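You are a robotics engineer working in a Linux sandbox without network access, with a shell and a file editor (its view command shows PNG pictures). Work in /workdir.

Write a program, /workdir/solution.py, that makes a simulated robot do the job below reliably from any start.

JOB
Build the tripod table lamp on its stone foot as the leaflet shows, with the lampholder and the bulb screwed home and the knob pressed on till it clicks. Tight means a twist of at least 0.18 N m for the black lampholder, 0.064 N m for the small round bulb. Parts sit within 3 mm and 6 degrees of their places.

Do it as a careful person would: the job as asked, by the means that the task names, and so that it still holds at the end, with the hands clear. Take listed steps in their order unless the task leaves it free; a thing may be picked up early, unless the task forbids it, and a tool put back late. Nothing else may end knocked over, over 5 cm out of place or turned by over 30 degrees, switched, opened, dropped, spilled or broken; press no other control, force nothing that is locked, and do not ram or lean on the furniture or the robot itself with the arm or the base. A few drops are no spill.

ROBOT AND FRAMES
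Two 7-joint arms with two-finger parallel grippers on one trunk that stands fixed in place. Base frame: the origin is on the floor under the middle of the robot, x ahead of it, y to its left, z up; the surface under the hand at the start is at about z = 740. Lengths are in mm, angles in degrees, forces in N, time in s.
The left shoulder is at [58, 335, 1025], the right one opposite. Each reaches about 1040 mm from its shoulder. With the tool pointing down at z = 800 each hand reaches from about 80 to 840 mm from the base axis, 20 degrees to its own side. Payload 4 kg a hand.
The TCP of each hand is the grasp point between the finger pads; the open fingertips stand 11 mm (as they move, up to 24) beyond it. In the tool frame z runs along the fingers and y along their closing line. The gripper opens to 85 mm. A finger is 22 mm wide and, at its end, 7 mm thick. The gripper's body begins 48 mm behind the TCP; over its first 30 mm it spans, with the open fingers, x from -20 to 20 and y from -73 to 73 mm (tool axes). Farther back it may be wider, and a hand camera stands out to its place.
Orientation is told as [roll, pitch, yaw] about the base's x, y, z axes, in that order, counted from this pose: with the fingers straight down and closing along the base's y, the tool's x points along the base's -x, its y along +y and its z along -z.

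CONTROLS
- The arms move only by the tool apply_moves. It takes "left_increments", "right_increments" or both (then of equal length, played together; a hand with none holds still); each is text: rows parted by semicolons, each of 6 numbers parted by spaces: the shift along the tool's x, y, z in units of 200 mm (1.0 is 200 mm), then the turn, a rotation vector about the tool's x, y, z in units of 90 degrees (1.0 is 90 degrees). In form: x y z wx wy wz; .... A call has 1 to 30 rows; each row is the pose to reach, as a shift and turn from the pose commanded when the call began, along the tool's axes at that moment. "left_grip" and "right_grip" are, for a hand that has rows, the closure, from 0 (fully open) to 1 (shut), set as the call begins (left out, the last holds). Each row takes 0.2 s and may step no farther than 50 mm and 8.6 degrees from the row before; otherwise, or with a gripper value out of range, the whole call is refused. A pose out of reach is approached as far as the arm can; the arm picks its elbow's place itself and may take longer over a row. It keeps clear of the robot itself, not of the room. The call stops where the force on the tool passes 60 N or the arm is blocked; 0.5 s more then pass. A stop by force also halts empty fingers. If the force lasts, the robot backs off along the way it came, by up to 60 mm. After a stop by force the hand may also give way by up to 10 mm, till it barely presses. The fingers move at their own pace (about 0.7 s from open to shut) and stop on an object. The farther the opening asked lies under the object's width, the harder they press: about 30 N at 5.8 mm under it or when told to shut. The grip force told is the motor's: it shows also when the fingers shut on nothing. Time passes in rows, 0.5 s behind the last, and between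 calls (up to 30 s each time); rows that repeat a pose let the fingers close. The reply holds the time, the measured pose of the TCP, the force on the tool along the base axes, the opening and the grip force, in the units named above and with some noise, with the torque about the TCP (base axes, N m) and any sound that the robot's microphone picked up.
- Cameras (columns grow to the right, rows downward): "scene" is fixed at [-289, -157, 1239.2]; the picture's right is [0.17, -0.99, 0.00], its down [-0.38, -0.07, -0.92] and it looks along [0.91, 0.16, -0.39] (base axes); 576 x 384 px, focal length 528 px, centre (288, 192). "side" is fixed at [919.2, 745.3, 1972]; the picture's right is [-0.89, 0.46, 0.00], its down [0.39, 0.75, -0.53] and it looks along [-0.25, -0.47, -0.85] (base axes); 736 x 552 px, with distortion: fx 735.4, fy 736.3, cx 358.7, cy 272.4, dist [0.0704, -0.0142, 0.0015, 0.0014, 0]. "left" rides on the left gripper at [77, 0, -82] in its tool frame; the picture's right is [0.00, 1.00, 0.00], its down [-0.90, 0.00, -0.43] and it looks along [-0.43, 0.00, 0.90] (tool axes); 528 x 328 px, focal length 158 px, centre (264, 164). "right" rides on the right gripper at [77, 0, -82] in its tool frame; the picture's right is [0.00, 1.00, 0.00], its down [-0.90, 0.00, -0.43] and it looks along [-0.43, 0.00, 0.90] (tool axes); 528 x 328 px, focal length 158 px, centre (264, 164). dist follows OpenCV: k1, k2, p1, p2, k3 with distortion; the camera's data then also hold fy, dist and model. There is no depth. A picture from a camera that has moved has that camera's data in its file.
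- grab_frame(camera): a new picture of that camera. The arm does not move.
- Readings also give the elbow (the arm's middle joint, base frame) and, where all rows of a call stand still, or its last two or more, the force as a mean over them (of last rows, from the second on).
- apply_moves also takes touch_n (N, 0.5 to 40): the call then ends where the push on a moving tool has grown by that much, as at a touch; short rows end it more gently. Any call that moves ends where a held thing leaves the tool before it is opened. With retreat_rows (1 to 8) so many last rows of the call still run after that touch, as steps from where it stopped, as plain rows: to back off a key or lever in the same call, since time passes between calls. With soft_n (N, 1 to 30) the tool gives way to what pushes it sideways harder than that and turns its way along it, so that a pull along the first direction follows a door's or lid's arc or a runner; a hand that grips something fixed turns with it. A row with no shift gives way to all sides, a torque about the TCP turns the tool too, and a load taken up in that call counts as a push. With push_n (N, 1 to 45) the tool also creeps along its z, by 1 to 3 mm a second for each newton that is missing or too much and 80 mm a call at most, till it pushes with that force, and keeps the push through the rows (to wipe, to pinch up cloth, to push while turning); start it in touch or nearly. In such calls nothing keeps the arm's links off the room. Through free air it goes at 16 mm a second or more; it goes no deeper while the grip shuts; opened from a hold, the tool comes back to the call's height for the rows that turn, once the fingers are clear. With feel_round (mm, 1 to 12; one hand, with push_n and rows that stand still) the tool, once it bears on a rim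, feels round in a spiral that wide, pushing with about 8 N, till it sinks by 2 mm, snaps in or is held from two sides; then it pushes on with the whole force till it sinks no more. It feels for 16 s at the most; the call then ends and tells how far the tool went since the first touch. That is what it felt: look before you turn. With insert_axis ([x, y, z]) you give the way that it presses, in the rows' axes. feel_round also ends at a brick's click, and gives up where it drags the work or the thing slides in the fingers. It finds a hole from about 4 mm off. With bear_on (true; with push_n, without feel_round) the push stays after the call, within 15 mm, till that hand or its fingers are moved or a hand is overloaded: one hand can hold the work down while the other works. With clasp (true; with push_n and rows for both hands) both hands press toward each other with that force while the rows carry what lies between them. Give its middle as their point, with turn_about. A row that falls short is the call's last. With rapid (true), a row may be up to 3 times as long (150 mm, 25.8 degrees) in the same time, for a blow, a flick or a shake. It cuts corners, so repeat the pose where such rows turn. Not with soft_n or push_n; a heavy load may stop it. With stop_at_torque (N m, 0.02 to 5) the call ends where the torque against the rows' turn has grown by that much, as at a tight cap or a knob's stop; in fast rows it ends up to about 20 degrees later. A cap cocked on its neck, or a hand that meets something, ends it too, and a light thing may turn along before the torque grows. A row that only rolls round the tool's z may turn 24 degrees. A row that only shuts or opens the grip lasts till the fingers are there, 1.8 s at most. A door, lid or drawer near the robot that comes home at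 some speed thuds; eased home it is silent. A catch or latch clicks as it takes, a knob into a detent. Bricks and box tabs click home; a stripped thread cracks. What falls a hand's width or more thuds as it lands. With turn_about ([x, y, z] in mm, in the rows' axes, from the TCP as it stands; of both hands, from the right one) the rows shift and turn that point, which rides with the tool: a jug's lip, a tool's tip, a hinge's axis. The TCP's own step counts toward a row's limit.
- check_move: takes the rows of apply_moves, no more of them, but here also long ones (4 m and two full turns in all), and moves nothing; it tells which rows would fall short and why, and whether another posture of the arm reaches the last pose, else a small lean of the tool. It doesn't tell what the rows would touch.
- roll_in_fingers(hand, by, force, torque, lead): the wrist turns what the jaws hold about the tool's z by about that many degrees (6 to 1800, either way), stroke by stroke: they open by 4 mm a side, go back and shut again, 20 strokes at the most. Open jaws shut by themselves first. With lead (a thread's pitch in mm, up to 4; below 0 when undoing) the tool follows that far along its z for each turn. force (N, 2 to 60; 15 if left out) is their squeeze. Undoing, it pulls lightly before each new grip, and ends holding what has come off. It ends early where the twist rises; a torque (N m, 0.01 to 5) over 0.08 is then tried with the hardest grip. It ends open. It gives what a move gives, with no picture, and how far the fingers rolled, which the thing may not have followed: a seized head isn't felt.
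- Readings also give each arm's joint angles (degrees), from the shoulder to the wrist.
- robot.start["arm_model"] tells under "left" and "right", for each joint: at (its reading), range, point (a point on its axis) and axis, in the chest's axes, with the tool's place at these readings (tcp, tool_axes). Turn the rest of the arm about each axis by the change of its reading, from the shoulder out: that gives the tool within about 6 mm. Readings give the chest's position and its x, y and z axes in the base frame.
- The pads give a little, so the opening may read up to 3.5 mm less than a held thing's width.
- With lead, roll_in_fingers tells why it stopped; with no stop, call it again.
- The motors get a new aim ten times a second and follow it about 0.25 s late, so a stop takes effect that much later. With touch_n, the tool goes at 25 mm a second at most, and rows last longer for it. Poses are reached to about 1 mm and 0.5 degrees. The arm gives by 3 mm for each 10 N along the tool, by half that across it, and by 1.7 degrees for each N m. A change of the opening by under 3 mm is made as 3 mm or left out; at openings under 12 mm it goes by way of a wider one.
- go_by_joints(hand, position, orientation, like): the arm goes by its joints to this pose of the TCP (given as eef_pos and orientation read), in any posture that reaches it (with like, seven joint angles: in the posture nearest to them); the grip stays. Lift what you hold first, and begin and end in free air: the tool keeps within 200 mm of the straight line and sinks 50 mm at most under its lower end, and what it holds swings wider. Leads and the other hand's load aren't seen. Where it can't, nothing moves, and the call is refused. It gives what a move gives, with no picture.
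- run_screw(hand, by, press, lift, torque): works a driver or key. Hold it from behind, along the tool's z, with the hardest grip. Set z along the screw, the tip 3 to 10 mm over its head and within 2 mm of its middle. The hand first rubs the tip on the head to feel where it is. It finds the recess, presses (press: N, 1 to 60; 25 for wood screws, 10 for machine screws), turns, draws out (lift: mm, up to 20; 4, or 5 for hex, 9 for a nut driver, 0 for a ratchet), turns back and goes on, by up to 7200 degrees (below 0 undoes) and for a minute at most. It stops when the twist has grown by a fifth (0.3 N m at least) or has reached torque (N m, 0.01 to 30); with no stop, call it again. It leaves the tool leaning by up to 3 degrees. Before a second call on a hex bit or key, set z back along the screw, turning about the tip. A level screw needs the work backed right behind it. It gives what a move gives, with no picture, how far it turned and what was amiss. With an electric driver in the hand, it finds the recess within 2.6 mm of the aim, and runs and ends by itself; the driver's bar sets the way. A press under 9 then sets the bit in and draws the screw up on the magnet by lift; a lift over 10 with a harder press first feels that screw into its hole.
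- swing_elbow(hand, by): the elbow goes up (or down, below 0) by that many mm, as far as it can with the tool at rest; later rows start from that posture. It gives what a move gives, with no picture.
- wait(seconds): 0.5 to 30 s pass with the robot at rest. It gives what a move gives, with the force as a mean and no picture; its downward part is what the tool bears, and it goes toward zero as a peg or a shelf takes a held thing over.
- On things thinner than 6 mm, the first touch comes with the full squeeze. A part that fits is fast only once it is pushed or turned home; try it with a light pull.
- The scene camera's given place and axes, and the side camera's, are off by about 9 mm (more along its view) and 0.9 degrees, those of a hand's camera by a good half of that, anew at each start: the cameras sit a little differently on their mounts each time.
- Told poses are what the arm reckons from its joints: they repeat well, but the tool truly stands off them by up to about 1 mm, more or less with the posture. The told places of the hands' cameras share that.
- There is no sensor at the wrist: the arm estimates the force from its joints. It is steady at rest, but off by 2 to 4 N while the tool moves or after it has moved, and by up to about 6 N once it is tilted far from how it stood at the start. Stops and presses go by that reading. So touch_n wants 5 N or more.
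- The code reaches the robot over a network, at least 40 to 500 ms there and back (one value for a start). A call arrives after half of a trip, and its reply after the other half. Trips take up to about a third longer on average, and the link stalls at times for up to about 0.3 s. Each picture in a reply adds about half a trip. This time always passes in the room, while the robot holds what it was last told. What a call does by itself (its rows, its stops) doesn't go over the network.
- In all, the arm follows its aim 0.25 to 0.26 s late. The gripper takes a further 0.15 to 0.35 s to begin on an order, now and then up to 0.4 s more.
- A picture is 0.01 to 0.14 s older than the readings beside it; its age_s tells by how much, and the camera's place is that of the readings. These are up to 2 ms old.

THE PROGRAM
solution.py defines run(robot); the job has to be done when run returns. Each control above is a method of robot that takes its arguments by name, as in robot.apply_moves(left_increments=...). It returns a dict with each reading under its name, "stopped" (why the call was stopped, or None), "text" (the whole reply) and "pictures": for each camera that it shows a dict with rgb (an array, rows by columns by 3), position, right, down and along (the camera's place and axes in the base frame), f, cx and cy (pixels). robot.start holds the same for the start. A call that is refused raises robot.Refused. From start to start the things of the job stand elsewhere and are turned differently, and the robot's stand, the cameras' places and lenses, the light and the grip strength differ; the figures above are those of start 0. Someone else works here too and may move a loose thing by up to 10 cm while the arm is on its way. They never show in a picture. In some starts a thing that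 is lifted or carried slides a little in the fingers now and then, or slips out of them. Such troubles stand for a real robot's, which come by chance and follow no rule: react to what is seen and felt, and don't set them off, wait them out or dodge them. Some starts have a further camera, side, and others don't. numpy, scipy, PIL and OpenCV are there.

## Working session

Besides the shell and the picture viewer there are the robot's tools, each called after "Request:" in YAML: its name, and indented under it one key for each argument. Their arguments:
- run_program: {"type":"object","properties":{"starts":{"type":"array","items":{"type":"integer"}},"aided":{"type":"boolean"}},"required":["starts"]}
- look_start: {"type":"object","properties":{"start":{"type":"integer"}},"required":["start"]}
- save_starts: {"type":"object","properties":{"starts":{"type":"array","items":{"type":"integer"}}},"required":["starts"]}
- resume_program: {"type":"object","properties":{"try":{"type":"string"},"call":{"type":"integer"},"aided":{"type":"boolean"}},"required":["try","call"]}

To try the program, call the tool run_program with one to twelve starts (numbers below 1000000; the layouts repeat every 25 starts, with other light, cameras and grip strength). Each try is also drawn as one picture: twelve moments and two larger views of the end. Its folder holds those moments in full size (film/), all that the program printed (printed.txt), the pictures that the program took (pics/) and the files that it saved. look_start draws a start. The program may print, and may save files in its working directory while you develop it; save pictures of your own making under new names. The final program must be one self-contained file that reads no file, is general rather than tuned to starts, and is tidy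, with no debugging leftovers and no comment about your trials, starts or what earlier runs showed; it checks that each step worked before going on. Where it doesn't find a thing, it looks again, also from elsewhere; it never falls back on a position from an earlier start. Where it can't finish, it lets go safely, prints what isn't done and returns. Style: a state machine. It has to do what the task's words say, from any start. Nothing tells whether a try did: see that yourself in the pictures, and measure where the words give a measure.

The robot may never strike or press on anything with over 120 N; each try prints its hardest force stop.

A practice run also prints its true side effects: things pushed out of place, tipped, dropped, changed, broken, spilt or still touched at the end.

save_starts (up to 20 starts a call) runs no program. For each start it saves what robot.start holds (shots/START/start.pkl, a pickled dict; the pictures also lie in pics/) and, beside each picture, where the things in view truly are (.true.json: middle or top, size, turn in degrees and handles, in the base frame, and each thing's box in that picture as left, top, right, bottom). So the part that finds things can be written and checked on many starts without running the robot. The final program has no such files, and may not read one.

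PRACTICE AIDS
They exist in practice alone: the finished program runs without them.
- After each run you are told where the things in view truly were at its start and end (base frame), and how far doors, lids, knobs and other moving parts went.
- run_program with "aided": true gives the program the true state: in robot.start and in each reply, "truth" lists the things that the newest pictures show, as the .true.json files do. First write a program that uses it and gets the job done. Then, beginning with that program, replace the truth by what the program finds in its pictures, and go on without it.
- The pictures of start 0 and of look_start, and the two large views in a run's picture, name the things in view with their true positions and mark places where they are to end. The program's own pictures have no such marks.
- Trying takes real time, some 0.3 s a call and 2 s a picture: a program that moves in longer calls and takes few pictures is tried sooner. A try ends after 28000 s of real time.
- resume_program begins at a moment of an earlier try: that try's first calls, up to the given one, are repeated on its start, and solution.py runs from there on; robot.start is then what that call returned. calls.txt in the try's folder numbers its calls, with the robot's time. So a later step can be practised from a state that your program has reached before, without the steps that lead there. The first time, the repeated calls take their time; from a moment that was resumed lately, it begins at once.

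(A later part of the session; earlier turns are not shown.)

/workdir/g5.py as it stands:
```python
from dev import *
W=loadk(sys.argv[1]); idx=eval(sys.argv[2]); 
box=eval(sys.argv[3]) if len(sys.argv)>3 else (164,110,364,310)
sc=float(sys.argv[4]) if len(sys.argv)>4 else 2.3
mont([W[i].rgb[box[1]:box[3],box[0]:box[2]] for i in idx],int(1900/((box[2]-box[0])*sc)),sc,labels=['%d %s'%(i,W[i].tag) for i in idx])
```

```bash
cd /workdir; cat src/c_vision.py
```

```text
# ---------------------------------------------------------------- seeing

def band(values, low, high, soft):
    return np.clip(np.minimum(values - low, high - values) / soft + 0.5, 0, 1)


# Each colour is a range of lightness, redness and yellowness: logarithms, counted from the table's wood.
COLOURS = {
    "table": ((-0.55, 0.4), (-0.04, 0.04), (-0.08, 0.12)),
    "stone": ((-0.5, 0.3), (-0.14, -0.02), (-0.27, -0.09)),
    "wood": ((-0.85, -0.24), (0.005, 0.11), (-0.07, 0.11)),
    "oak": ((-0.9, 0.25), (0.04, 0.2), (0.09, 0.42)),
    "brass": ((-1.2, 1.0), (-0.1, 0.3), (0.24, 2.0)),
    "navy": ((-3.0, -0.35), (-0.4, 0.0), (-2.0, -0.21)),
    "white": ((-0.08, 1.0), (-0.13, 0.02), (-0.3, -0.07)),
    "opal": ((-1.0, 1.0), (-0.13, 0.0), (-0.28, -0.07)),
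    "black": ((-4.0, -0.35), (-0.2, 0.01), (-0.4, -0.08)),
    "cream": ((-0.22, 0.6), (-0.08, 0.04), (-0.13, 0.1)),
    "walnut": ((-1.3, -0.1), (0.11, 0.5), (0.03, 0.33)),
}


class Thing:
    """A thing of the job and where it was last seen."""

    def __init__(self, name, frame, shape=None, members=()):
        self.name, self.frame, self.members = name, frame, {name, *members}
        self.kind = name.split()[0]
        self.shape = shape or SHAPES[self.kind]

    def at(self, frame):
        return Thing(self.name, frame, self.shape, self.members)

    @property
    def cloud(self):
        return self.frame.out(self.shape.cloud)


class Mount:
    """How a hand's camera truly sits on its tool, and how far its focal length is off."""

    def __init__(self):
        self.offset = np.zeros(7)
        self.known = self.fitted = False

    @property
    def frame(self):
        return CAMERA_MOUNT * Frame(self.offset[:3], turn(self.offset[3:6]))


# Points on a thing's edges: their normals in the picture, how far along these an edge was found, and how strong it is.
Edges = collections.namedtuple("Edges", "points normals shift strength weight step")


class View:
    """A picture of a hand's camera, with the tool's pose and what it held at that time."""

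    def __init__(self, picture, mount, tool, opening, load=None):
        self.mount, self.tool, self.opening, self.loads = mount, tool, opening, [load] if load else []
        self.focal, self.centre = picture["f"], np.array([picture["cx"], picture["cy"]]) - 0.5
        self.image = cv2.GaussianBlur(np.asarray(picture["rgb"], np.float32), (0, 0), 0.6)
        self.size = np.array(self.image.shape[1::-1])
        self.maps = {}
        self.tones = self.relative_tones()

    def relative_tones(self):
        logs = np.log(self.image + 4)
        tones = np.dstack([logs.mean(axis=2), logs[..., 0] - logs[..., 1], logs[..., :2].mean(axis=2) - logs[..., 2]])
        upper = tones[:self.size[1] * 3 // 5].reshape(-1, 3)
        lit = upper[upper[:, 0] > np.percentile(upper[:, 0], 35)]
        wooden = lit[lit[:, 2] > np.percentile(lit[:, 2], 90) - 0.12]
        return tones - np.median(wooden, axis=0) + (0.05, 0, 0)

    @property
    def camera(self):
        return self.tool * self.mount.frame

    def project(self, points):
        """Pixels and depths of points in the base frame."""
        local = self.camera.into(points)
        depth = local[..., 2]
        return local[..., :2] / np.maximum(depth, 3)[..., None] * (self.focal + self.mount.offset[6]) + self.centre, depth

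    def inside(self, pixels, depth, border=3):
        return np.all((pixels > border) & (pixels < self.size - 1 - border), axis=-1) & (depth > 25)

    def rgb_at(self, pixels):
        return cv2.remap(self.image, pixels.astype(np.float32), None, cv2.INTER_CUBIC, borderMode=cv2.BORDER_REPLICATE)

    def colour(self, name):
        if name not in self.maps:
            light, red, yellow = np.moveaxis(self.tones, -1, 0)
            glare = 0.7 * np.clip(light - 0.05, 0, 0.5) * (name == "brass")
            self.maps[name] = np.prod([band(tone, *limits, soft) for tone, limits, soft in
                                       zip((light, red, yellow + glare), COLOURS[name], (0.2, 0.04, 0.06))], axis=0)
        return self.maps[name]

    def clear(self):
        """Where the picture is not covered by the hand or its load."""
        if "clear" not in self.maps:
            mask = np.ones(self.image.shape[:2], np.uint8)
            bodies = [self.tool.out(solid.corners) for solid in finger_solids(self.opening) + HAND_BODY[:1]]
            for corners in bodies + [load.frame.out(solid.corners) for load in self.loads for solid in load.shape.solids]:
                pixels = self.project(corners)[0].clip(-3000, 3000)
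                cv2.fillConvexPoly(mask, cv2.convexHull(pixels.astype(np.int32)), 0)
            self.maps["clear"] = cv2.erode(mask, np.ones((3, 3), np.uint8), iterations=2 if self.mount.known else 7)
        return self.maps["clear"]

    def blank(self, thing):
        """Takes no more notice of the colours where this thing is."""
        pixels, depth = self.project(thing.cloud)
        if np.any(depth > 25):
            cv2.fillConvexPoly(self.clear(), cv2.convexHull(pixels[depth > 25].astype(np.int32)), 0)

    def sample(self, name, points):
        """The share of a colour at these points, and whether they are in view."""
        pixels, depth = self.project(points)
        u, v = np.moveaxis(np.round(pixels.clip(0, self.size - 1)).astype(int), -1, 0)
        return self.colour(name)[v, u], self.inside(pixels, depth) & (self.clear()[v, u] > 0)

    def hidden(self, points, others):
        eye = self.camera.p
        hidden = np.zeros(len(points), bool)
        for solid in finger_solids(self.opening) + HAND_BODY[:1]:
            hidden |= solid.hides(self.tool.into(points), self.tool.into(eye), 1.5 if self.mount.known else 5)
        for other in others:
            local, local_eye = other.frame.into(points), other.frame.into(eye)
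            rays = unit(local - local_eye)
            for solid in other.shape.solids:
                near = np.linalg.norm(np.cross(rays, solid.middle - local_eye), axis=1) < solid.extent + 2
                if near.any():
                    hidden[near] |= solid.hides(local[near], local_eye, 1.0) & (solid.distance(local[near]) > 1.2)
        return hidden

    def edges(self, thing, reach, others=()):
        """Looks for a thing's edges near where they should be."""
        frame = thing.frame
        points, tangents, outward, steps, weights = thing.shape.outline(frame.into(self.camera.p))
        points, tangents, outward = frame.out(points), tangents @ frame.R.T, outward @ frame.R.T
        pixels, depth = self.project(points)
        along = self.project(points + tangents * 0.5)[0] - pixels
        keep = self.inside(pixels, depth) & (np.linalg.norm(along, axis=1) > 0.1 * self.focal / np.maximum(depth, 1))
        if thing.name != "pads":
            keep &= ~self.hidden(points, [thing] + [other for other in [*others, *self.loads] if other.name not in thing.members])
        if not keep.any():
            return Edges(points[keep], pixels[keep], depth[keep], depth[keep], weights[keep], steps[keep])
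        points, pixels, along, outward, steps = points[keep], pixels[keep], unit(along[keep]), outward[keep], steps[keep]
        normals = along[:, ::-1] * (1, -1)
        normals *= np.where(np.sum((self.project(points + outward * 0.5)[0] - pixels) * normals, axis=1) < 0, -1, 1)[:, None]
        offsets = np.arange(-reach - 1, reach + 1.01, 0.25)
        profile = 0
        for slide in (-0.7, 0, 0.7):
            profile = profile + self.rgb_at(pixels[:, None] + normals[:, None] * offsets[:, None] + along[:, None] * slide) / 3
        change, offsets = profile[:, :-4] - profile[:, 4:], offsets[2:-2]
        size = np.linalg.norm(change, axis=2)
        agree = np.einsum("nkc,nc->nk", change, steps) / (size + 1e-6)
        size = size * np.where(steps.any(axis=1)[:, None], np.clip(0.3 + 2 * agree, 0.15, 1), 1)
        peaks = (size[:, 1:-1] >= size[:, 2:]) & (size[:, 1:-1] > size[:, :-2])
        merit = peaks * size[:, 1:-1] ** 0.7 * np.exp(-0.5 * (offsets[1:-1] / reach) ** 2)
        rows, best = np.arange(len(points)), merit.argmax(axis=1) + 1
        before, peak, after = size[rows, best - 1], size[rows, best], size[rows, best + 1]
        shift = offsets[best] + 0.125 * (before - after) / np.minimum(before - 2 * peak + after, -1e-6)
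        found = merit.max(axis=1) > 0
        return Edges(points, normals, np.where(found, shift, 0), np.where(found, peak, 0), weights[keep], steps)

    def pulls(self, points, normals):
        """How far each edge moves along its normal in the picture for a shift of its point, and for the focal length."""
        camera = self.camera
        local = camera.into(points)
        across = np.sum(local[:, :2] * normals, axis=1) / local[:, 2]
        return (np.column_stack([normals, -across]) * (self.focal / local[:, 2:])) @ camera.R.T, across


ON_TABLE = (30, 30, 0, 0, 0, 0)
MOUNT_SPREAD = np.array([3.5, 3.5, 7, 0.5, 0.5, 0.5, 0.8])
EDGE_NOISE = 0.45


def fit(views, freedom, reaches, others=(), axes=EYE, mounts=(), pivot=None):
    """Moves things until their edges lie on those in the pictures.

    freedom maps each thing to the spread of its shift along, and turn about, the given axes.
    The mounts that are named are adjusted too, and then the finger pads count as well.
    """
    things, mounts = list(freedom), list(mounts)
    spread = np.concatenate([np.array(freedom[t], float) for t in things] + [MOUNT_SPREAD for _ in mounts]
                            + [np.full(3, 0.35 if mounts else 0.0) for _ in views])
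    state = np.zeros(len(spread))
    first_mount, first_view = 6 * len(things), 6 * len(things) + 7 * len(mounts)
    for k, mount in enumerate(mounts):
        state[first_mount + 7 * k:first_mount + 7 * k + 7] = mount.offset
    centres = [t.frame.p.copy() if pivot is None else t.frame.out(pivot) for t in things]
    free = spread > 0
    for reach in reaches:
        blocks, misses, weights = [], [], []
        for v, view in enumerate(views):
            pads = [Thing("pads", view.tool, pads_shape(view.opening))] if view.mount in mounts and view.opening > 40 else []
            for k, thing in enumerate(things + pads):
                points, normals, shift, strength, trust, _ = view.edges(thing, reach, others)
                pull, across = view.pulls(points, normals)
                block = np.zeros((len(points), len(spread)))
                if k < len(things):
                    block[:, 6 * k:6 * k + 6] = np.hstack([pull @ axes, np.radians(np.cross(points - centres[k], pull)) @ axes])
                    block[:, first_view + 3 * v:first_view + 3 * v + 3] = -pull
                    shift = shift + pull @ state[first_view + 3 * v:first_view + 3 * v + 3]
                if view.mount in mounts:
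                    camera, m = view.camera, first_mount + 7 * mounts.index(view.mount)
                    swing = np.radians(np.cross(points - camera.p, pull))
                    block[:, m:m + 7] = np.column_stack([-pull @ camera.R, -swing @ camera.R, across])
                blocks.append(block)
                misses.append(shift)
                weights.append(trust * np.clip((strength - 2) / 14, 0, 1) / EDGE_NOISE ** 2)
        if not blocks:
            return
        block, miss, weight = np.vstack(blocks)[:, free], np.concatenate(misses), np.concatenate(weights)
        move, prior = np.zeros(free.sum()), 1 / spread[free] ** 2
        for _ in range(6):
            robust = weight / (1 + ((miss - block @ move) / max(0.35, reach / 4)) ** 2)
            move = np.linalg.solve(block.T @ (block * robust[:, None]) + np.diag(prior), block.T @ (robust * miss) - prior * state[free])
        step = np.zeros(len(spread))
        step[free] = move
        state += step
        for k, thing in enumerate(things):
            shift, spin = axes @ step[6 * k:6 * k + 3], turn(axes @ step[6 * k + 3:6 * k + 6])
            thing.frame = Frame(centres[k] + shift + spin @ (thing.frame.p - centres[k]), spin @ thing.frame.R)
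            centres[k] = centres[k] + shift
        for k, mount in enumerate(mounts):
            mount.offset = state[first_mount + 7 * k:first_mount + 7 * k + 7].copy()


def seat_camera(views):
    """A first fit of one camera's mount: to the fingers, which alone stay the same in all its pictures."""
    view = copy.copy(views[0])
    view.image = np.percentile([v.image for v in views], 60, axis=0).astype(np.float32)
    tries = []
    for along in (0, -9, 9):
        view.mount.offset = np.r_[0, 0, along, np.zeros(4)]
        fit([view], {}, (12, 8, 5, 3, 2), mounts=[view.mount])
        tries.append((support([view], Thing("pads", view.tool, pads_shape(view.opening)))[0], view.mount.offset))
    view.mount.offset = max(tries, key=lambda entry: entry[0])[1]
    view.mount.known = True


def support(views, thing, others=(), slack=1.0):
    """The share of a thing's edges that the pictures show where they should be, and how many were in view."""
    hits = []
    for view in views:
        edges = view.edges(thing, slack + 0.5, others)
        hits.append((np.abs(edges.shift) < slack) * np.clip((edges.strength - 4) / 5, 0, 1))
    hits = np.concatenate(hits)
    return (float(hits.mean()) if len(hits) else 0.0), len(hits)


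SLIDES = grid(np.arange(-6, 6.1, 0.5), np.arange(-8, 12.1), np.arange(-10, 10.1))
NO_SLIDES = grid(*[np.linspace(-0.4, 0.4, 5)] * 3)
SLIDE_SPREAD = np.array([2.5, 4.0, 4.0])


def swung(points, angles):
    """The points turned about y by each of these angles."""
    c, s, (x, y, z) = np.cos(np.radians(angles)), np.sin(np.radians(angles)), np.moveaxis(points, -1, 0)
    return np.stack(np.broadcast_arrays(x * c + z * s, y, z * c - x * s), axis=-1)


class Imprint:
    """The edges of a held part just as the hand's own camera first saw them, to tell later how it has slid.

    A slide is a shift along the tool's x and z, and a turn about its closing line.
    """

    def __init__(self, view, load):
        self.shape = copy.copy(load.shape).include(HELD_EDGES.get(load.kind, Shape(0, 0)), Frame())
        edges = view.edges(Thing(load.name, load.frame, self.shape), 2.0)
        pull, sure = view.pulls(edges.points, edges.normals)[0], np.clip((edges.strength - 4) / 6, 0, 1)
        self.points = load.frame.into(edges.points + pull * (sure * edges.shift / np.sum(pull ** 2, axis=1))[:, None])
        self.normals, self.yellow = edges.normals, edges.step @ YELLOW > 0.9
        self.weights = np.where(self.yellow, 4.0, 0.4 + 0.6 * sure)

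    def scores(self, view, hold, slides, touch):
        shifts, angles = np.insert(slides[:, None, :2], 1, 0, axis=2), slides[:, 2:]
        pixels = view.project(view.tool.out(swung(hold.out(self.points), angles) + shifts))[0]
        rgb = np.array([view.rgb_at(pixels + self.normals * k) for k in (-1.5, -0.5, 0.5, 1.5)])
        inner, edge, outer = np.linalg.norm(np.diff(rgb, axis=0), axis=-1)
        centred = np.exp(-0.8 * ((outer - inner) / (edge + 3)) ** 2) * np.clip(2 * edge / (inner + outer + 1e-3), 0, 1) ** 2
        evidence = centred * edge / (edge + 8)
        eyes = hold.into(swung(view.mount.frame.p - shifts, -angles))[:, 0]
        for k in np.flatnonzero(self.yellow):
            yellowness = np.log((rgb[::3, :, k, :2].mean(axis=-1) + 15) / (rgb[::3, :, k, 2] + 15))
            evidence[:, k] *= np.clip((yellowness[0] - yellowness[1] - 0.02) / 0.06, 0, 1)
            evidence[:, k] *= ~self.shape.solids[-1].hides(eyes, self.points[k], 1.0)
        scores = 40 * evidence @ self.weights / self.weights.sum() - 0.5 * np.sum((slides / SLIDE_SPREAD) ** 2, axis=1)
        if touch:
            misses = touch[0].out(swung(hold.p, angles) + shifts)[:, 0, 2] - touch[1]
            scores -= np.minimum(0.5 * (misses / 1.2) ** 2, 4.5)
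        return scores

    def slide(self, view, hold, touch=None):
        """The likeliest slide from this hold, and by how much it beats none. A touch is a tool pose and the part's height in it."""
        best = np.zeros(3)
        for steps in (SLIDES, *(grid(*[np.linspace(-size, size, 9)] * 3) for size in (1.1, 0.4))):
            scores = self.scores(view, hold, best + steps, touch)
            best = best + steps[scores.argmax()]
        return Frame((best[0], 0, best[1]), turn((0, best[2], 0))), scores.max() - self.scores(view, hold, NO_SLIDES, touch).max()


def likeness(views, shape, places, axes=EYE, patches=None):
    """How well the colours in the pictures agree with the shape standing at each of these places."""
    score, scale = np.zeros(len(places)), 0.0
    for colour, points, weight in patches or shape.patches:
        at = places[:, None] + points @ axes.T
        total, count = np.zeros(len(places)), np.zeros(len(places))
        for view in views:
            share, seen = view.sample(colour, at)
            trust = seen * np.minimum(1.0, 400 / np.linalg.norm(places - view.camera.p, axis=1))[:, None] ** 3
            total += (share * trust).sum(axis=1)
            count += trust.sum(axis=1)
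        score += weight * total / (count + 0.12 * len(points))
        scale += max(weight, 0)
    return score / scale


def scan(views, shape, places, turns, count=3):
    """The likeliest frames of a shape among these places and turns, by colour."""
    rough_patches = [(colour, points[::max(1, len(points) // 4)], weight) for colour, points, weight in shape.patches[:2]]
    found = []
    for axes in turns:
        rough = likeness(views, shape, places, axes, rough_patches)
        likely = places[np.argsort(-rough)[:300 + 3000 // len(turns)]]
        scores = likeness(views, shape, likely, axes)
        found += [(scores[i], likely[i], axes) for i in np.argsort(-scores)[:200]]
    best = []
    for _, place, axes in sorted(found, key=lambda entry: -entry[0]):
        if all(norm(place - other.p) > 0.5 * max(shape.radius, 15) for other in best):
            best.append(Frame(place, axes))
            if len(best) == count:
                break
    return best


def yaws(angles):
    return [turn((0, 0, angle)) for angle in angles]


def lightness(views, points):
    """The mean lightness that the pictures show at these points."""
    total, count = 0.0, 1e-6
    for view in views:
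        pixels, depth = view.project(points)
        u, v = np.moveaxis(np.round(pixels.clip(0, view.size - 1)).astype(int), -1, 0)
        trust = view.inside(pixels, depth) * view.clear()[v, u] / np.maximum(depth, 100) ** 2 * 1e5
        total, count = total + view.tones[v, u, 0] * trust, count + trust
    return total / count


# The three marks that tell how a round thing is turned: their radii, their height, and whether they are light or dark.
MARKS = {"foot": ((48, 51, 54), FOOT_TOP, -1), "shade": (range(38, 70, 5), 91.5, 1)}


def turn_by_marks(views, thing, radii, z, sign):
    """Turns a thing so that its three marks lie where the pictures are lightest (sign 1) or darkest (sign -1)."""
    angles = np.arange(-60, 60, 1.5)
    marks = np.array([[heading(angle + mark) * r + UP * z for mark in SOCKET_ANGLES for r in radii] for angle in angles])
    thing.frame = spun(thing.frame, angles[np.argmax(sign * lightness(views, thing.frame.out(marks)).mean(axis=1))])


def turn_by_shaft(views, foot):
    """Turns the foot by thirds till its shaft is where the pictures show one; tells whether that was plain to see."""
    frames = [spun(foot.frame, angle) for angle in (0, 120, 240)]
    strengths = [np.concatenate([view.edges(Thing("shaft", frame), 1.5, [foot]).strength for view in views]) for frame in frames]
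    marks = np.array([np.median(strength) if len(strength) else 0.0 for strength in strengths])
    foot.frame = frames[marks.argmax()]
    log("shaft", marks)  #dbg
    return marks.max() > 1.8 * np.median(marks) + 1


def area(centre, half, spacing, z):
    steps = np.arange(-(half // spacing), half // spacing + 1) * spacing
    x, y = np.meshgrid(centre[0] + steps, centre[1] + steps)
    return np.column_stack([x.ravel(), y.ravel(), np.full(x.size, float(z))])
```

```bash
cd /workdir; python3 g5.py runs/026_start126 "[44,45,46,47,48,49,51,52,53,54,55,56]" "(164,90,364,310)" 2.3; sed -n 1,200p src/b_shapes.py
```

```text
# ---------------------------------------------------------------- shapes

ANY = np.zeros(3)
BRIGHT = unit(np.array([1.0, 1.0, 1.0]))
DARK = -BRIGHT
YELLOW = unit(np.array([0.6, 0.2, -0.8]))


def circle(radius, z, count, centre=(0.0, 0.0)):
    a = (np.arange(count) + 0.5) * 2 * np.pi / count
    return np.column_stack([centre[0] + radius * np.cos(a), centre[1] + radius * np.sin(a), np.full(count, float(z))])


def grid(xs, ys, zs):
    return np.array(list(itertools.product(xs, ys, zs)), float)


def between(a, b, count, margin=0.12):
    a, b = np.asarray(a, float), np.asarray(b, float)
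    return a + (b - a) * np.linspace(margin, 1 - margin, count)[:, None]


class Solid:
    """A convex body, for hiding and clearance tests."""

    def __init__(self, corners):
        hull = ConvexHull(corners)
        self.corners = hull.points[hull.vertices]
        self.triangles = hull.points[hull.simplices]
        self.planes = np.unique(np.round(hull.equations, 4), axis=0)
        self.middle = self.corners.mean(axis=0)
        self.extent = np.linalg.norm(self.corners - self.middle, axis=1).max()

    def moved(self, frame):
        solid = copy.copy(self)
        solid.corners, solid.triangles, solid.middle = frame.out(self.corners), frame.out(self.triangles), frame.out(self.middle)
        normals = self.planes[:, :3] @ frame.R.T
        solid.planes = np.column_stack([normals, self.planes[:, 3] - normals @ frame.p])
        return solid

    def distance(self, points):
        return (points @ self.planes[:, :3].T + self.planes[:, 3]).max(axis=-1)

    def hides(self, points, eye, margin):
        start = points @ self.planes[:, :3].T + self.planes[:, 3] - margin
        rate = (eye - points) @ self.planes[:, :3].T
        cross = -start / np.where(np.abs(rate) < 1e-9, 1e-9, rate)
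        return np.where(rate < 0, cross, 0).max(axis=1).clip(0) < np.where(rate >= 0, cross, 1).min(axis=1).clip(None, 1)

    def skin(self, spacing):
        points = []
        for a, b, c in self.triangles:
            n = int(np.ceil(max(norm(b - a), norm(c - a), norm(c - b)) / spacing))
            i, j = np.mgrid[:n + 1, :n + 1].reshape(2, -1) / n
            points.append((a + i[:, None] * (b - a) + j[:, None] * (c - a))[i + j < 1.001])
        points = np.vstack([self.corners] + points)
        return points[np.unique(np.round(points / (spacing * 0.7)), axis=0, return_index=True)[1]]


def drum(radius, low, high, centre=(0.0, 0.0)):
    return Solid(np.vstack([circle(radius, low, 16, centre), circle(radius, high, 16, centre)]))


def slab(outline, half_width):
    """An (x, z) outline drawn out to both sides in y."""
    return Solid([(x, y, z) for x, z in outline for y in (-half_width, half_width)])


class Shape:
    """What a thing looks like: its edges, patches of colour and solids, about the middle of its underside.

    An edge is a function of the eye's place that gives points, their tangents, the way out of the
    thing, and the step in colour from outside to inside where that is known.
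    """

    def __init__(self, radius, height):
        self.radius, self.height = radius, height
        self.edges, self.patches, self.solids = [], [], []
        self.cloud = np.zeros((0, 3))

    def solid(self, solid, spacing=5.0):
        self.solids.append(solid)
        self.cloud = np.vstack([self.cloud, solid.skin(spacing)])
        return self

    def patch(self, colour, points, weight=1.0):
        """Points that have this colour, or with a weight below 0 that have not."""
        self.patches.append((colour, np.asarray(points, float), weight))
        return self

    def rim(self, radius, z, step=ANY, faces=1, hole=False, centre=(0.0, 0.0), weight=1.0):
        points = circle(radius, z, int(np.clip(radius * 1.6, 12, 56)), centre)
        radial = unit(points - (*centre, z))

        def edge(eye):
            seen = np.full(len(points), (eye[2] - z) * faces > 0)
            if not hole:
                toward = np.sum(unit(eye - points) * radial, axis=1)
                seen = seen & ((toward < 0.04) | (toward > 0.25)) if faces > 0 else toward > 0.04
            return points[seen], np.cross(UP, radial[seen]), radial[seen], step
        self.edges.append((edge, weight))
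        return self

    def bore(self, radius, low, high):
        """The lower end of a bore, as far as it shows through the upper."""
        points = circle(radius, low, 40)
        radial = unit(points - UP * low)

        def edge(eye):
            through = points + (eye - points) * (high - low) / max(eye[2] - low, 1)
            seen = (np.hypot(through[:, 0], through[:, 1]) < radius - 1) & (eye[2] > high)
            return points[seen], np.cross(UP, radial[seen]), radial[seen], ANY
        self.edges.append((edge, 1.0))
        return self

    def wall(self, radius, low, high, step=ANY, centre=(0.0, 0.0), weight=1.0):
        heights = between([0, 0, low], [0, 0, high], int(np.clip((high - low) / 4, 3, 14)))

        def edge(eye):
            to_eye = eye[:2] - centre
            steep = norm(to_eye) < max(1.5 * radius, 0.15 * abs(eye[2] - high))
            half = np.degrees(np.arccos(min(1.0, radius / (norm(to_eye) + 1e-9))))
            out = np.repeat([heading(bearing(to_eye) + s * half) for s in (-1, 1)], len(heights), axis=0)
            points = np.tile(heights, (2, 1)) + out * radius + (*centre, 0)
            seen = np.full(len(out), not steep)
            return points[seen], np.tile(UP, (seen.sum(), 1)), out[seen], step
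        self.edges.append((edge, weight))
        return self

    def ball(self, radius, z, step=ANY, squash=1.0, within=(-1e3, 1e3), weight=1.0):
        scale = np.array([1, 1, squash])

        def edge(eye):
            to_eye = (eye - UP * z) / scale
            along, share = unit(to_eye), min(0.9, radius / norm(to_eye))
            a = unit(np.cross(along, (0.6, 0.8, 0.001)))
            out = circle(1, 0, 32) @ np.array([a, np.cross(along, a), along])
            points = (out * np.sqrt(1 - share ** 2) + along * share) * radius * scale + UP * z
            seen = (points[:, 2] > within[0]) & (points[:, 2] < within[1])
            return points[seen], unit(np.cross(along, out) * scale)[seen], out[seen], step
        self.edges.append((edge, weight))
        return self

    def line(self, a, b, faces, step=ANY, count=None, outline=False, weight=1.0):
        """A straight edge between two faces, given by their normals; with outline, only as part of the outline."""
        a, b, faces = np.array(a, float), np.array(b, float), np.array(faces, float)
        points = between(a, b, count or int(np.clip(norm(b - a) / 5, 2, 12)), max(0.1, min(0.3, 3 / norm(b - a))))

        def edge(eye):
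            facing = unit(eye - points.mean(axis=0)) @ faces.T
            seen = facing.max() > 0.05 and not (outline and facing.min() > 0.0)
            n = len(points) * bool(seen)
            return points[:n], np.tile(unit(b - a), (n, 1)), np.tile(unit(faces.sum(axis=0)), (n, 1)), step
        self.edges.append((edge, weight))
        return self

    def oblong(self, frame, half_x, half_y, step=ANY, count=None, weight=1.0):
        corners = frame.out([(half_x, half_y, 0), (-half_x, half_y, 0), (-half_x, -half_y, 0), (half_x, -half_y, 0)])
        for a, b in zip(corners, np.roll(corners, -1, axis=0)):
            out = unit((a + b) / 2 - frame.p)
            self.line(a, b, [out + 0.01 * UP, 0.02 * out + 0.1 * UP], step, count, weight=weight)
        return self

    def include(self, other, frame, colours=1.0):
        """Takes in another shape that stands at this frame."""
        def moved(edge):
            def moved_edge(eye):
                points, tangents, outward, step = edge(frame.into(eye))
                return frame.out(points), tangents @ frame.R.T, outward @ frame.R.T, step
            return moved_edge
        self.edges = self.edges + [(moved(edge), weight) for edge, weight in other.edges]
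        self.patches += [(colour, frame.out(points), weight * colours) for colour, points, weight in other.patches if colours]
        self.solids += [solid.moved(frame) for solid in other.solids]
        return self

    def outline(self, eye):
        found = [(*edge(eye), weight) for edge, weight in self.edges]
        found = [(p, t, o, np.tile(s, (len(p), 1)), np.full(len(p), w)) for p, t, o, s, w in found]
        return [np.concatenate(column) for column in zip(*found)]


FOOT_TOP, ROD_TOP, ROD_RADIUS = 22.0, 170.0, 4.0
SOCKET_OUT, SOCKET_DEPTH, SOCKET_ANGLES = 51.0, 14.0, (60.0, 180.0, 300.0)
SHAFT_OUT, SHAFT_TOP = 46.0, 34.0
BOARD_TOP, RACK_TOP = 18.0, 22.0
LEG_HALF = 5.0
LEG_OUTLINE = np.array([(6, 0), (6, 18), (-35, 99), (-35, 114), (-47, 114), (-47, 98), (-6, 17), (-6, 0)], float)
LEG_CORNERS = np.insert(LEG_OUTLINE, 1, 0, axis=1)
LEG_SIDES = np.roll(LEG_CORNERS, -1, axis=0) - LEG_CORNERS
LEG_NORMALS = unit(np.cross((0, 1, 0), LEG_SIDES))
RING_RADIUS = 31.0
RACK_SLOTS = {"leg %d" % (i + 1): Frame((20.8, y, 7.8), turn((0, -2.87, 0))) for i, y in enumerate((-42, 0, 42))}
BOARD_SLOTS = {"bulb": Frame((60, 32, 6)), "holder": Frame((0, 32, BOARD_TOP)), "cover": Frame((-60, 32, BOARD_TOP)),
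               "knob": Frame((60, -32, BOARD_TOP)), "sleeve": Frame((0, -32, BOARD_TOP)), "bead": Frame((-60, -32, BOARD_TOP))}
TRAYS = {"rack": RACK_SLOTS, "board": BOARD_SLOTS}


def foot_shape():
```

View /workdir/tmp/m.png

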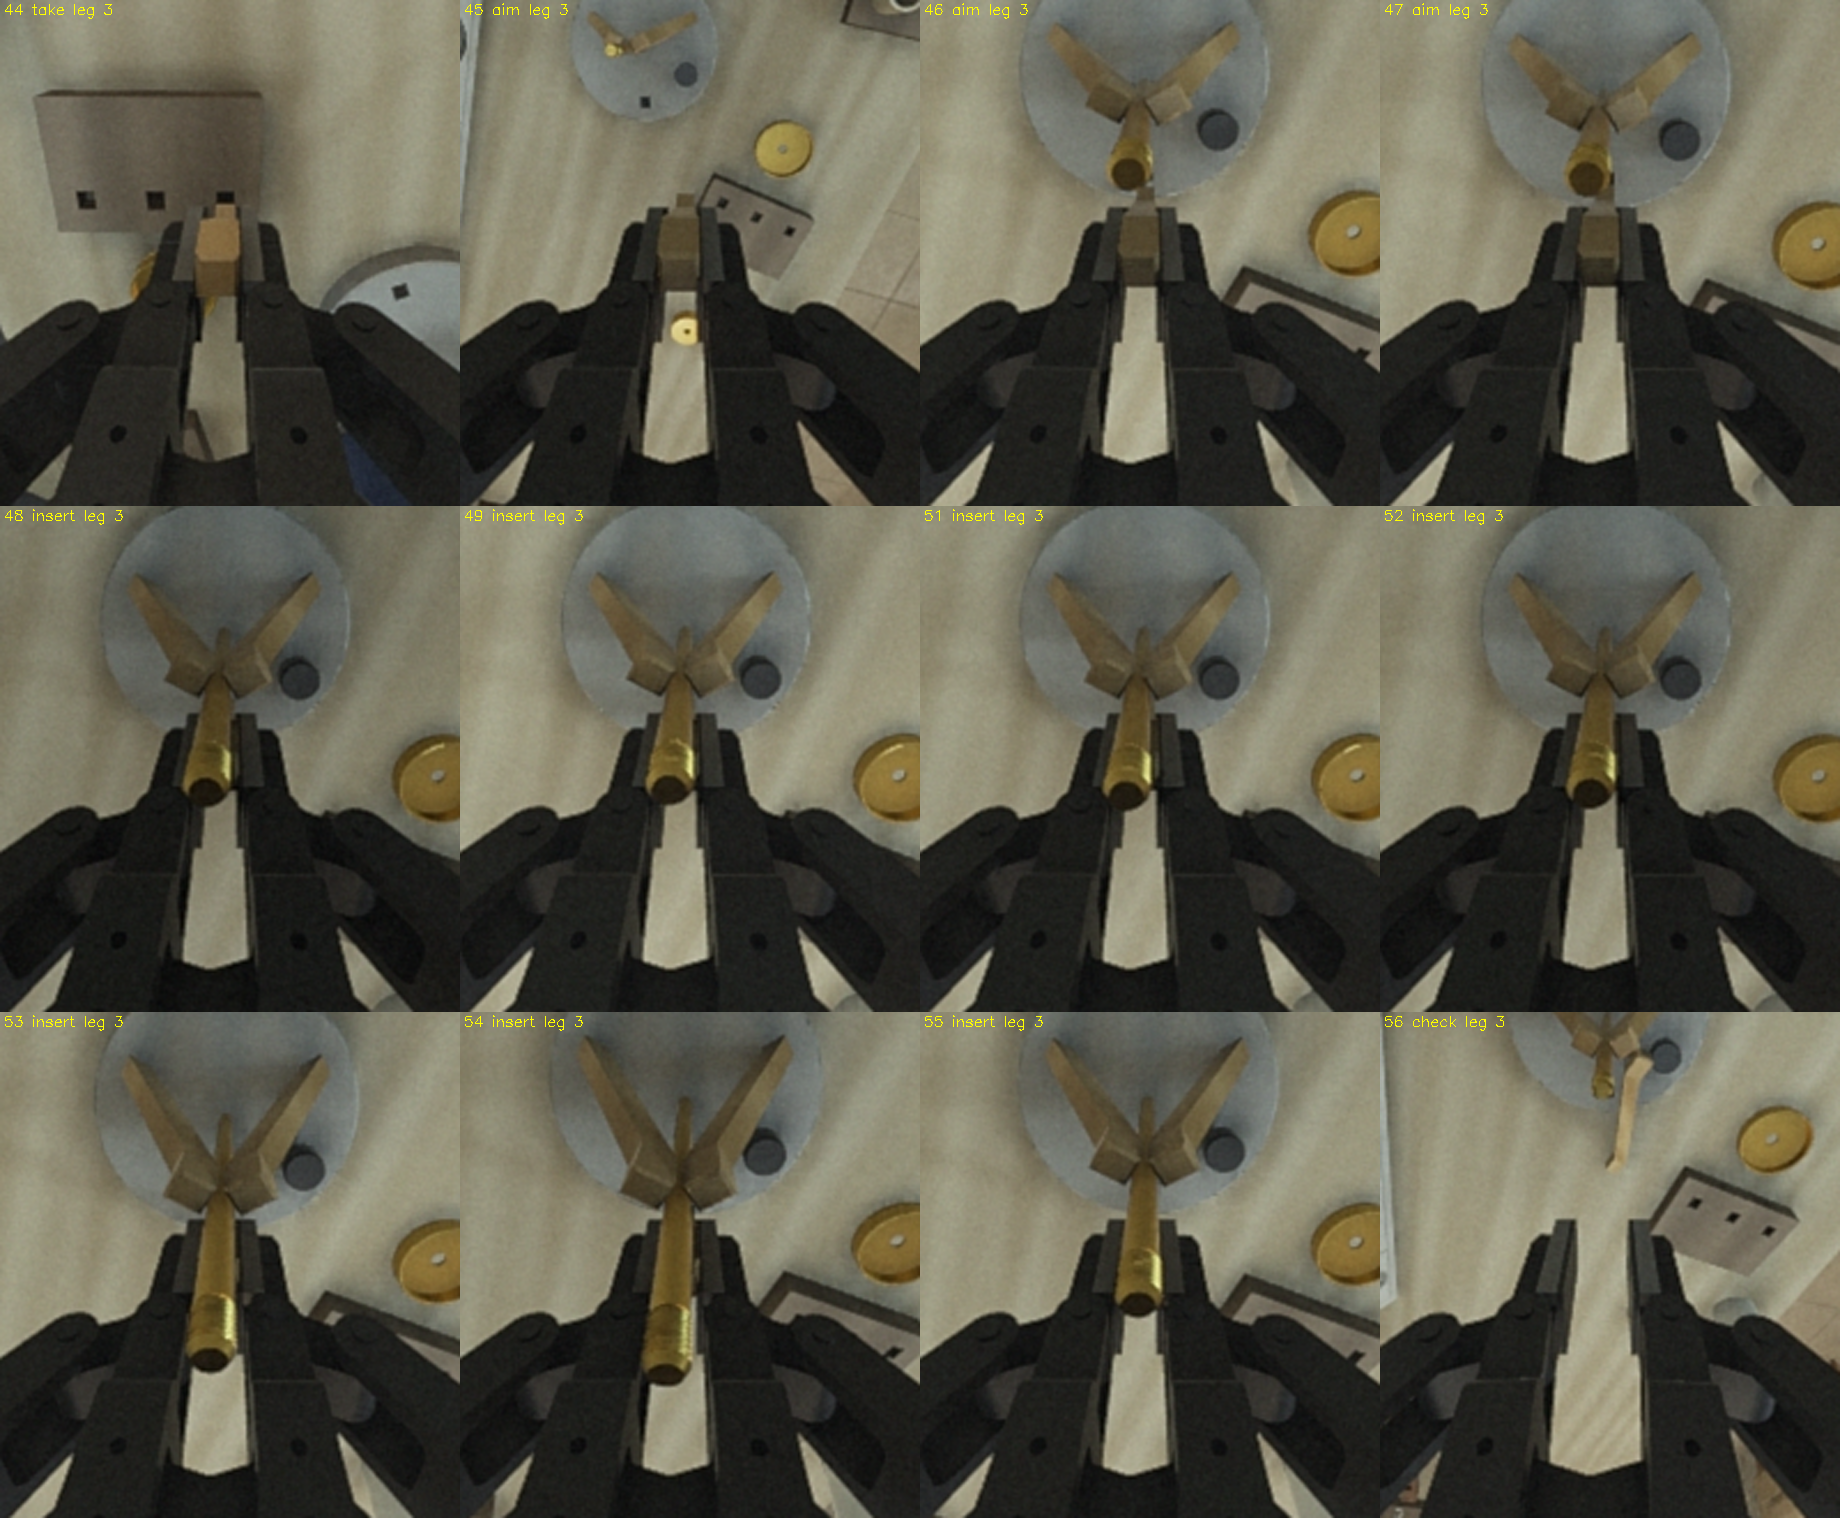

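```bash
cd /workdir; sed -n 200,350p src/b_shapes.py; awk '/===== leg 2/,/===== leg 3/' runs/026_start130/log.txt | grep -v offset | cut -c1-150 | head -60
```

```text
def foot_shape():
    s = Shape(70, ROD_TOP).rim(69.5, FOOT_TOP - 2, weight=0.25).rim(69.8, 1.8, faces=-1, weight=0.25).wall(3.66, 30, 150, YELLOW)
    s.wall(3.9, 157, 168)
    for angle in SOCKET_ANGLES:
        s.oblong(standing(*heading(angle)[:2] * SOCKET_OUT, FOOT_TOP, angle), 6.1, 5.1, DARK, 3, 2.0)
    s.patch("stone", np.vstack([circle(63, FOOT_TOP, 16), circle(32, FOOT_TOP, 8)]))
    s.patch("stone", circle(82, 8, 16), -1)
    return s.solid(drum(70, 0, FOOT_TOP), 8).solid(drum(ROD_RADIUS, FOOT_TOP, ROD_TOP), 4)


def leg_shape():
    s = Shape(6, 114)
    for k in range(1, 6):
        a, side, normal = LEG_CORNERS[k], LEG_SIDES[k], LEG_NORMALS[k]
        for y in (np.array([0, -1.0, 0]), np.array([0, 1.0, 0])):
            s.line(a + y * LEG_HALF, a + side + y * LEG_HALF, [normal, y], count=3 if k == 3 else None, outline=k != 3)
        if k in (3, 4):
            s.line(a - (0, LEG_HALF, 0), a + (0, LEG_HALF, 0), LEG_NORMALS[[k - 1, k]], count=4, weight=0.5)
    s.patch("oak", between((0, 0, 18), (-41, 0, 98), 8))
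    s.patch("oak", np.vstack([between((0, y, 18), (-41, y, 98), 4) for y in (-21, 21)]), -0.5)
    for piece in ((0, 1, 6, 7), (1, 2, 5, 6), (2, 3, 4, 5)):
        s.solid(slab(LEG_OUTLINE[list(piece)], LEG_HALF), 4)
    return s


def tray_shape(half_x, half_y, top):
    s = Shape(np.hypot(half_x, half_y), top).oblong(standing(0, 0, top), half_x, half_y)
    for weight, out in ((1, -8), (-1, 12)):
        x, y = half_x + out, half_y + out
        s.patch("wood", np.vstack([grid(np.linspace(-x, x, 5), (-y, y), [top]), grid((-x, x), (-y / 2, 0, y / 2), [top])]), weight)
    return s.solid(Solid(grid((-half_x, half_x), (-half_y, half_y), (0, top))), 8)


def round_shape(radius, height, colour, step=ANY):
    s = Shape(radius, height).rim(radius, height, step).rim(radius, 0.5, faces=-1).wall(radius, 0, height)
    s.patch(colour, circle(radius + 7, height / 2, 12), -0.7)
    return s.solid(drum(radius, 0, height), 4 if radius < 25 else 6)


def shade_shape():
    s = Shape(75, 95).rim(74.6, 94.2, weight=0.4).rim(RING_RADIUS, 93, BRIGHT, hole=True).rim(19.8, 93, DARK, hole=True)
    s.patch("white", circle(25.5, 93, 12), 0.5).patch("navy", circle(71, 85, 20)).patch("navy", circle(105, 45, 20), -0.5)
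    s.patch("white", circle(48, 93, 12), -0.3)
    for angle in SOCKET_ANGLES:
        for side in (-1, 1):
            ends = standing(0, 0, 0, angle).out([(x, 1.5 * side, 91.5) for x in (33, 73)])
            s.line(*ends, [heading(angle + 90 * side) + UP, heading(angle + 90 * side) - 0.5 * UP], BRIGHT, weight=0.5)
    for angle in range(0, 360, 20):
        s.solid(Solid([heading(angle + a) * r + UP * z for a in (0, 20) for r in (73, 75.5) for z in (0, 95)]), 8)
    return s.solid(drum(RING_RADIUS, 82, 93), 8)


def leaflet_shape():
    """The leaflet stands on its lower edge, along y, and leans back toward -x."""
    def face(along, up):
        return np.array([(-u * 0.5, a, u * 0.866) for a in along for u in up])
    s = Shape(230, 265)
    s.patch("white", np.vstack([face(np.linspace(-200, 200, 11), [9]), face((-200, 200), (50, 100, 150, 200, 250))]))
    s.patch("white", np.vstack([grid([14], np.linspace(-200, 200, 11), [0]), face((-226, 226), (15, 50, 100))]), -1)
    s.line((0, -210, 0), (0, 210, 0), [(1, 0, 0.5), (1, 0, -0.5)], BRIGHT)
    for y in (-1, 1):
        s.line((0, 210 * y, 0), (-152, 210 * y, 264), [(0.87, 0, 0.5), (-0.87, y, -0.5)], BRIGHT)
    return s.solid(slab([(0, 0), (-153, 265), (-193, 0)], 210), 12)


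def make_shapes():
    shapes = {"foot": foot_shape(), "leg": leg_shape(), "shade": shade_shape(), "leaflet": leaflet_shape(),
              "board": tray_shape(90, 62.5, BOARD_TOP), "rack": tray_shape(42.5, 62.5, RACK_TOP)}
    shapes["collar"] = round_shape(20.2, 15.8, "brass").rim(4.6, 15.2, DARK, hole=True, weight=3).patch("brass", circle(13, 16, 12))
    shapes["collar"].patch("brass", circle(0.5, 16, 2), -0.2)
    shapes["cup"] = round_shape(30.9, 12.1, "brass").rim(4.8, 1.8, -YELLOW, hole=True, weight=4).patch("brass", circle(26, 11, 16))
    shapes["cup"].patch("brass", circle(13, 3, 6), 0.3)
    shapes["tube"] = Shape(28, 92).rim(28, 91.7, BRIGHT).rim(25, 91.7, DARK, hole=True).wall(28, 5, 92).rim(28, 0, faces=-1)
    shapes["tube"].bore(25, 0, 92)
    shapes["tube"].patch("white", circle(26.3, 92, 20)).patch("white", circle(16, 92, 8), -0.4)
    shapes["tube"].patch("opal", circle(12, 50, 8), 0.5).patch("opal", circle(70, 45, 12), -0.5).solid(drum(28, 0, 92), 6)
    shapes["knob"] = round_shape(10.9, 14.2, "black", DARK).patch("black", circle(5, 16, 6))
    shapes["holder"] = round_shape(12.7, 34, "black").patch("black", np.vstack([circle(10, 34, 8), circle(4, 15, 4)]))
    shapes["sleeve"] = round_shape(7.2, 15.7, "brass").rim(4.5, 16, DARK, hole=True).patch("brass", circle(6, 15, 8))
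    shapes["cover"] = round_shape(16.5, 32, "cream", BRIGHT).rim(13.7, 32, DARK, hole=True).patch("cream", circle(15, 32, 12))
    shapes["bead"] = Shape(13, 16).ball(12.9, 8.4, ANY, 0.75, (0, 16)).rim(4.5, 16, DARK, hole=True)
    shapes["bead"].patch("walnut", circle(9, 14, 10)).patch("walnut", circle(19, 8, 12), -0.7).solid(drum(13, 0, 16), 4)
    shapes["bulb"] = Shape(20, 67).ball(20, 47, BRIGHT, 1.0, (36, 70)).patch("white", circle(11, 50, 10))
    shapes["bulb"].patch("white", circle(31, 47, 12), -0.7).solid(drum(7, 0, 28), 4)
    shapes["bulb"].solid(Solid(np.vstack([circle(r, z, 14) for r, z in ((8, 22), (18, 38), (20, 47), (17, 58), (7, 66))])), 4)
    shapes["shaft"] = Shape(3, 12).rim(3, SHAFT_TOP, centre=(SHAFT_OUT, 0)).wall(3, FOOT_TOP, SHAFT_TOP, centre=(SHAFT_OUT, 0))
    return shapes


def held_edges():
    """Edges that show only while a part is in the fingers."""
    more = {name: Shape(0, 0).bore(*bore) for name, bore in
            (("cover", (13.7, 0, 32)), ("bead", (4.5, 0, 16)), ("sleeve", (4.5, 0, 16)), ("shade", (73.5, 0, 95)))}
    more["bulb"], more["leg"] = Shape(0, 0).rim(6.6, 1.5, faces=-1), Shape(0, 0)
    for k in (0, 1, 5, 7):
        corner, across = LEG_CORNERS[k], (0, LEG_HALF, 0)
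        more["leg"].line(corner - across, corner + across, LEG_NORMALS[[k - 1, k]], ANY if k == 5 else YELLOW, 5, outline=True)
    return more


SHAPES, HELD_EDGES = make_shapes(), held_edges()


# ---------------------------------------------------------------- the hand

PAD_HALF, PAD_LENGTH, PAD_THICK = 11.0, 37.5, 7.0
CAMERA_MOUNT = Frame((77, 0, -81.5), np.array([[0, 1, 0], [-0.9026, 0, -0.4305], [-0.4305, 0, 0.9026]]).T)
HAND_BODY = [Solid(grid((-20, 20), (-40, 40), (-80, -50))), drum(42, -140, -78), drum(52, -360, -140),
             Solid(grid((48, 108), (-25, 25), (-122, -70))), Solid(grid((-60, 95), (-48, 48), (-200, -120)))]
HANDS = {}


def finger_tip(opening):
    """How far the fingertips stand beyond the TCP."""
    return 10.8 + 0.94 * (np.sqrt(57.1 ** 2 - (opening / 2 - 4.9) ** 2) - 43.0)


def finger_solids(opening):
    key = int(round(opening))
    if key not in HANDS:
        y, tip, shut = key / 2, finger_tip(key), 1 - key / 85
        pieces = [(PAD_HALF, [(y, tip), (y + PAD_THICK, tip), (y + PAD_THICK, tip - 40), (y, tip - 40)]),
                  (8.5, [(y + 6, tip - 4), (y + 13, tip - 9), (y + 16, tip - 40), (y + 6, tip - 40)]),
                  (14.0, [(y + 1.5, tip - 38), (y + 15, tip - 36), (y + 32, tip - 46), (y + 32, tip - 58), (y + 1.5, tip - 52)]),
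                  (19.5, [(y + 1.5, tip - 52), (y + 30, tip - 52), (70 - 7 * shut, -88 + 26 * shut), (40, -95), (7, -78)])]
        HANDS[key] = [Solid([(x, side * a, b) for a, b in outline for x in (-half, half)])
                      for half, outline in pieces for side in (-1, 1)]
    return HANDS[key]


def pads_shape(opening):
    """The edges of the finger pads that stand out against the table."""
    s, tip = Shape(0, 0), finger_tip(opening)
    for side in (-1, 1):
        inner = side * opening / 2
        s.line((PAD_HALF, inner, tip), (-PAD_HALF, inner, tip), [(0, -side, 0), (0, 0, 1)], DARK, 6)
        s.line((-PAD_HALF, inner, tip), (-PAD_HALF, inner, tip - PAD_LENGTH), [(0, -side, 0), (-1, 0, 0)], DARK, 8)
    return s


def hand_solids(opening):
    return finger_solids(opening) + HAND_BODY


def hand_skin(opening):
    key = ("skin", int(round(opening / 5)) * 5)
    if key not in HANDS:
        HANDS[key] = np.vstack([s.skin(8) for s in finger_solids(key[1])] + [s.skin(18) for s in HAND_BODY])
    return HANDS[key]
[399|33] ===== leg 2 right 25.00 180.00 -12.41
[410|34] confirm rack [ 0.73 -0.69  0.  ] -0.19 0.87 101
[410|34] confirm leg 2 [-0.04  0.08  0.  ] 0.81 38
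[413|35] confirm rack [0.04 0.17 0.  ] 0.10 0.80 89
[413|35] confirm leg 2 [0.1  0.06 0.  ] 0.84 29
[416|35] grasp leg 2 op 9.90 y 0.44
[418|36] track leg 2 [ 0.2 -0.3] turn 0.0 under [0.05 0.05 0.35] margin 0.1 
[425|37] confirm foot [ 0.16 -0.85  0.  ] 0.40 0.93 159
[433|38] track leg 2 [0.67 2.5 ] turn 6.4 under [-7.69  9.77 -3.75] margin 8.9 SLID
[435|39] track leg 2 [-3.1   3.27] turn -0.2 under [ 1.38 -1.72 -4.03] margin -1.6 
[436|39] confirm foot [ 0.08 -0.16  0.  ] -0.05 0.87 121
[442|39] try leg 2 level 21.0 off [ 0.25 -0.25] F [-0.3 -0.3  0.4]
[445|40] track leg 2 [3.25 3.5 ] turn -3.4 under [ 0.96 -1.22 -0.98] margin 1.0 
[450|40] try leg 2 level 21.1 off [ 0.96 -0.78] F [-0.8 -0.9  2.2]
[453|41] track leg 2 [ 0.  -0.2] turn -0.1 under [ 0.15 -0.18  0.22] margin 0.8 
[457|41] try leg 2 level 21.0 off [-0.38  0.37] F [-0.6 -0.6  1.3]
[459|42] track leg 2 [-0.3  0.1] turn -0.1 under [ 0.26 -0.33 -0.15] margin 1.2 
[464|42] try leg 2 level 21.1 off [0.86 0.56] F [ 0.  -1.7  0.8]
[467|43] track leg 2 [2.65 2.6 ] turn -2.6 under [ 0.7  -0.89 -0.64] margin 3.1 SLID
[472|43] try leg 2 level 20.7 off [0.33 0.08] F [-1.1 -1.1  0.2]
[475|44] track leg 2 [3.55 2.8 ] turn -3.2 under [ 0.72 -0.92 -0.29] margin 3.4 SLID
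[480|44] try leg 2 level 20.7 off [ 0.82 -0.57] F [1.1 0.7 2.2]
[482|45] track leg 2 [-0.57 -1.12] turn 1.1 under [-0.59  0.75  0.58] margin 0.7 
[488|45] try leg 2 level 20.7 off [ 0.79 -0.53] F [ 0.8 -1.2  1.1]
[491|46] track leg 2 [0.32 0.07] turn 0.1 under [-0.31  0.39  0.04] margin 0.2 
[496|46] try leg 2 level 20.5 off [-1.21  0.87] F [-0.5 -0.3  0.8]
[498|47] track leg 2 [ 1.33 -1.03] turn 0.1 under [-0.6   0.76  1.45] margin 0.5 
[504|47] try leg 2 level 20.8 off [0.69 0.17] F [ 0.1 -0.5  1.4]
[506|48] track leg 2 [ 0.3  -1.43] turn 0.7 under [-0.6   0.76  1.28] margin 1.6 
[512|48] try leg 2 level 20.7 off [-0.61 -1.03] F [-0.8  0.   0.8]
[514|49] track leg 2 [ 0.4  -1.52] turn 0.7 under [-0.63  0.8   1.41] margin 1.7 
[520|49] try leg 2 level 20.6 off [0.19 1.07] F [-0.5  0.3  2.2]
[522|50] track leg 2 [2.85 0.4 ] turn -1.3 under [-0.33  0.42  1.09] margin 4.0 SLID
[528|50] try leg 2 level 22.0 off [-0.38  0.3 ] F [-1.1 -1.1  2.5]
[530|51] track leg 2 [-0.1  0.4] turn -0.1 under [ 0.06 -0.07 -0.39] margin 0.2 
[536|51] try leg 2 level 21.8 off [ 0.82 -0.6 ] F [-1.6 -1.4  1.4]
[538|52] track leg 2 [-1.1  1.3] turn 0.0 under [ 0.27 -0.34 -1.65] margin 0.4 
[544|52] try leg 2 level 21.7 off [-0.88  0.8 ] F [-0.2  0.7  1.9]
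[546|53] track leg 2 [-0.83  0.1 ] turn 0.5 under [-0.05  0.06 -0.51] margin 0.9 
[551|53] try leg 2 level 21.8 off [1.12 0.3 ] F [-2.8  0.2  1.4]
[553|54] track leg 2 [ 0.17 -0.07] turn 0.0 under [-0.08  0.1   0.14] margin 0.1 
[558|54] try leg 2 level 21.9 off [-0.88 -0.6 ] F [-0.8 -1.   1.8]
[561|55] track leg 2 [-0.1  0.4] turn -0.1 under [ 0.06 -0.07 -0.39] margin 0.2 
[566|55] try leg 2 level 21.6 off [0.42 1.3 ] F [-0.4 -0.4  1. ]
[569|56] track leg 2 [-0.28  0.45] turn 0.0 under [ 0.03 -0.04 -0.52] margin 0.1 
[573|56] try leg 2 level 21.8 off [-0.99  0.09] F [-0.2 -0.1  1.1]
[576|57] track leg 2 [ 0.17 -0.07] turn 0.0 under [-0.08  0.1   0.14] margin 0.0 
[580|57] try leg 2 level 21.7 off [ 1.43 -1.54] F [-0.8 -0.7  2.3]
[583|58] track leg 2 [0.  0.1] turn 0.0 under [-0.03  0.03 -0.09] margin 0.1 
[587|58] try leg 2 level 21.8 off [-1.48  1.4 ] F [-0.8  0.   2. ]
[589|59] track leg 2 [-0.5  0.8] turn 0.1 under [-0.04  0.05 -0.95] margin 0.2 
[593|59] try leg 2 level 21.7 off [ 1.41 -0.91] F [-0.9 -0.8  2.7]
[596|60] track leg 2 [ 0.32 -0.13] turn 0.1 under [-0.26  0.33  0.24] margin 0.1 
[600|60] try leg 2 level 21.6 off [ 0.32 -1.5 ] F [ 0.  -1.   2.6]
[602|61] track leg 2 [ 0.43 -0.13] turn 0.1 under [-0.31  0.4   0.28] margin 0.1 
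[607|61] try leg 2 level 21.5 off [-0.27  1.46] F [-0.5 -0.7  0.9]
[610|62] track leg 2 [-0.33  0.47] turn 0.2 under [-0.13  0.17 -0.6 ] margin 0.1 
[615|62] try leg 2 level 21.5 off [-1.29  0.59] F [-0.9 -0.1  0.1]
[617|63] track leg 2 [-0.3   0.32] turn 0.3 under [-0.22  0.27 -0.46] margin 0.3 
[621|63] try leg 2 level 24.6 off [ 1.52 -2.1 ] F [-1.7  0.2  1.1]
```

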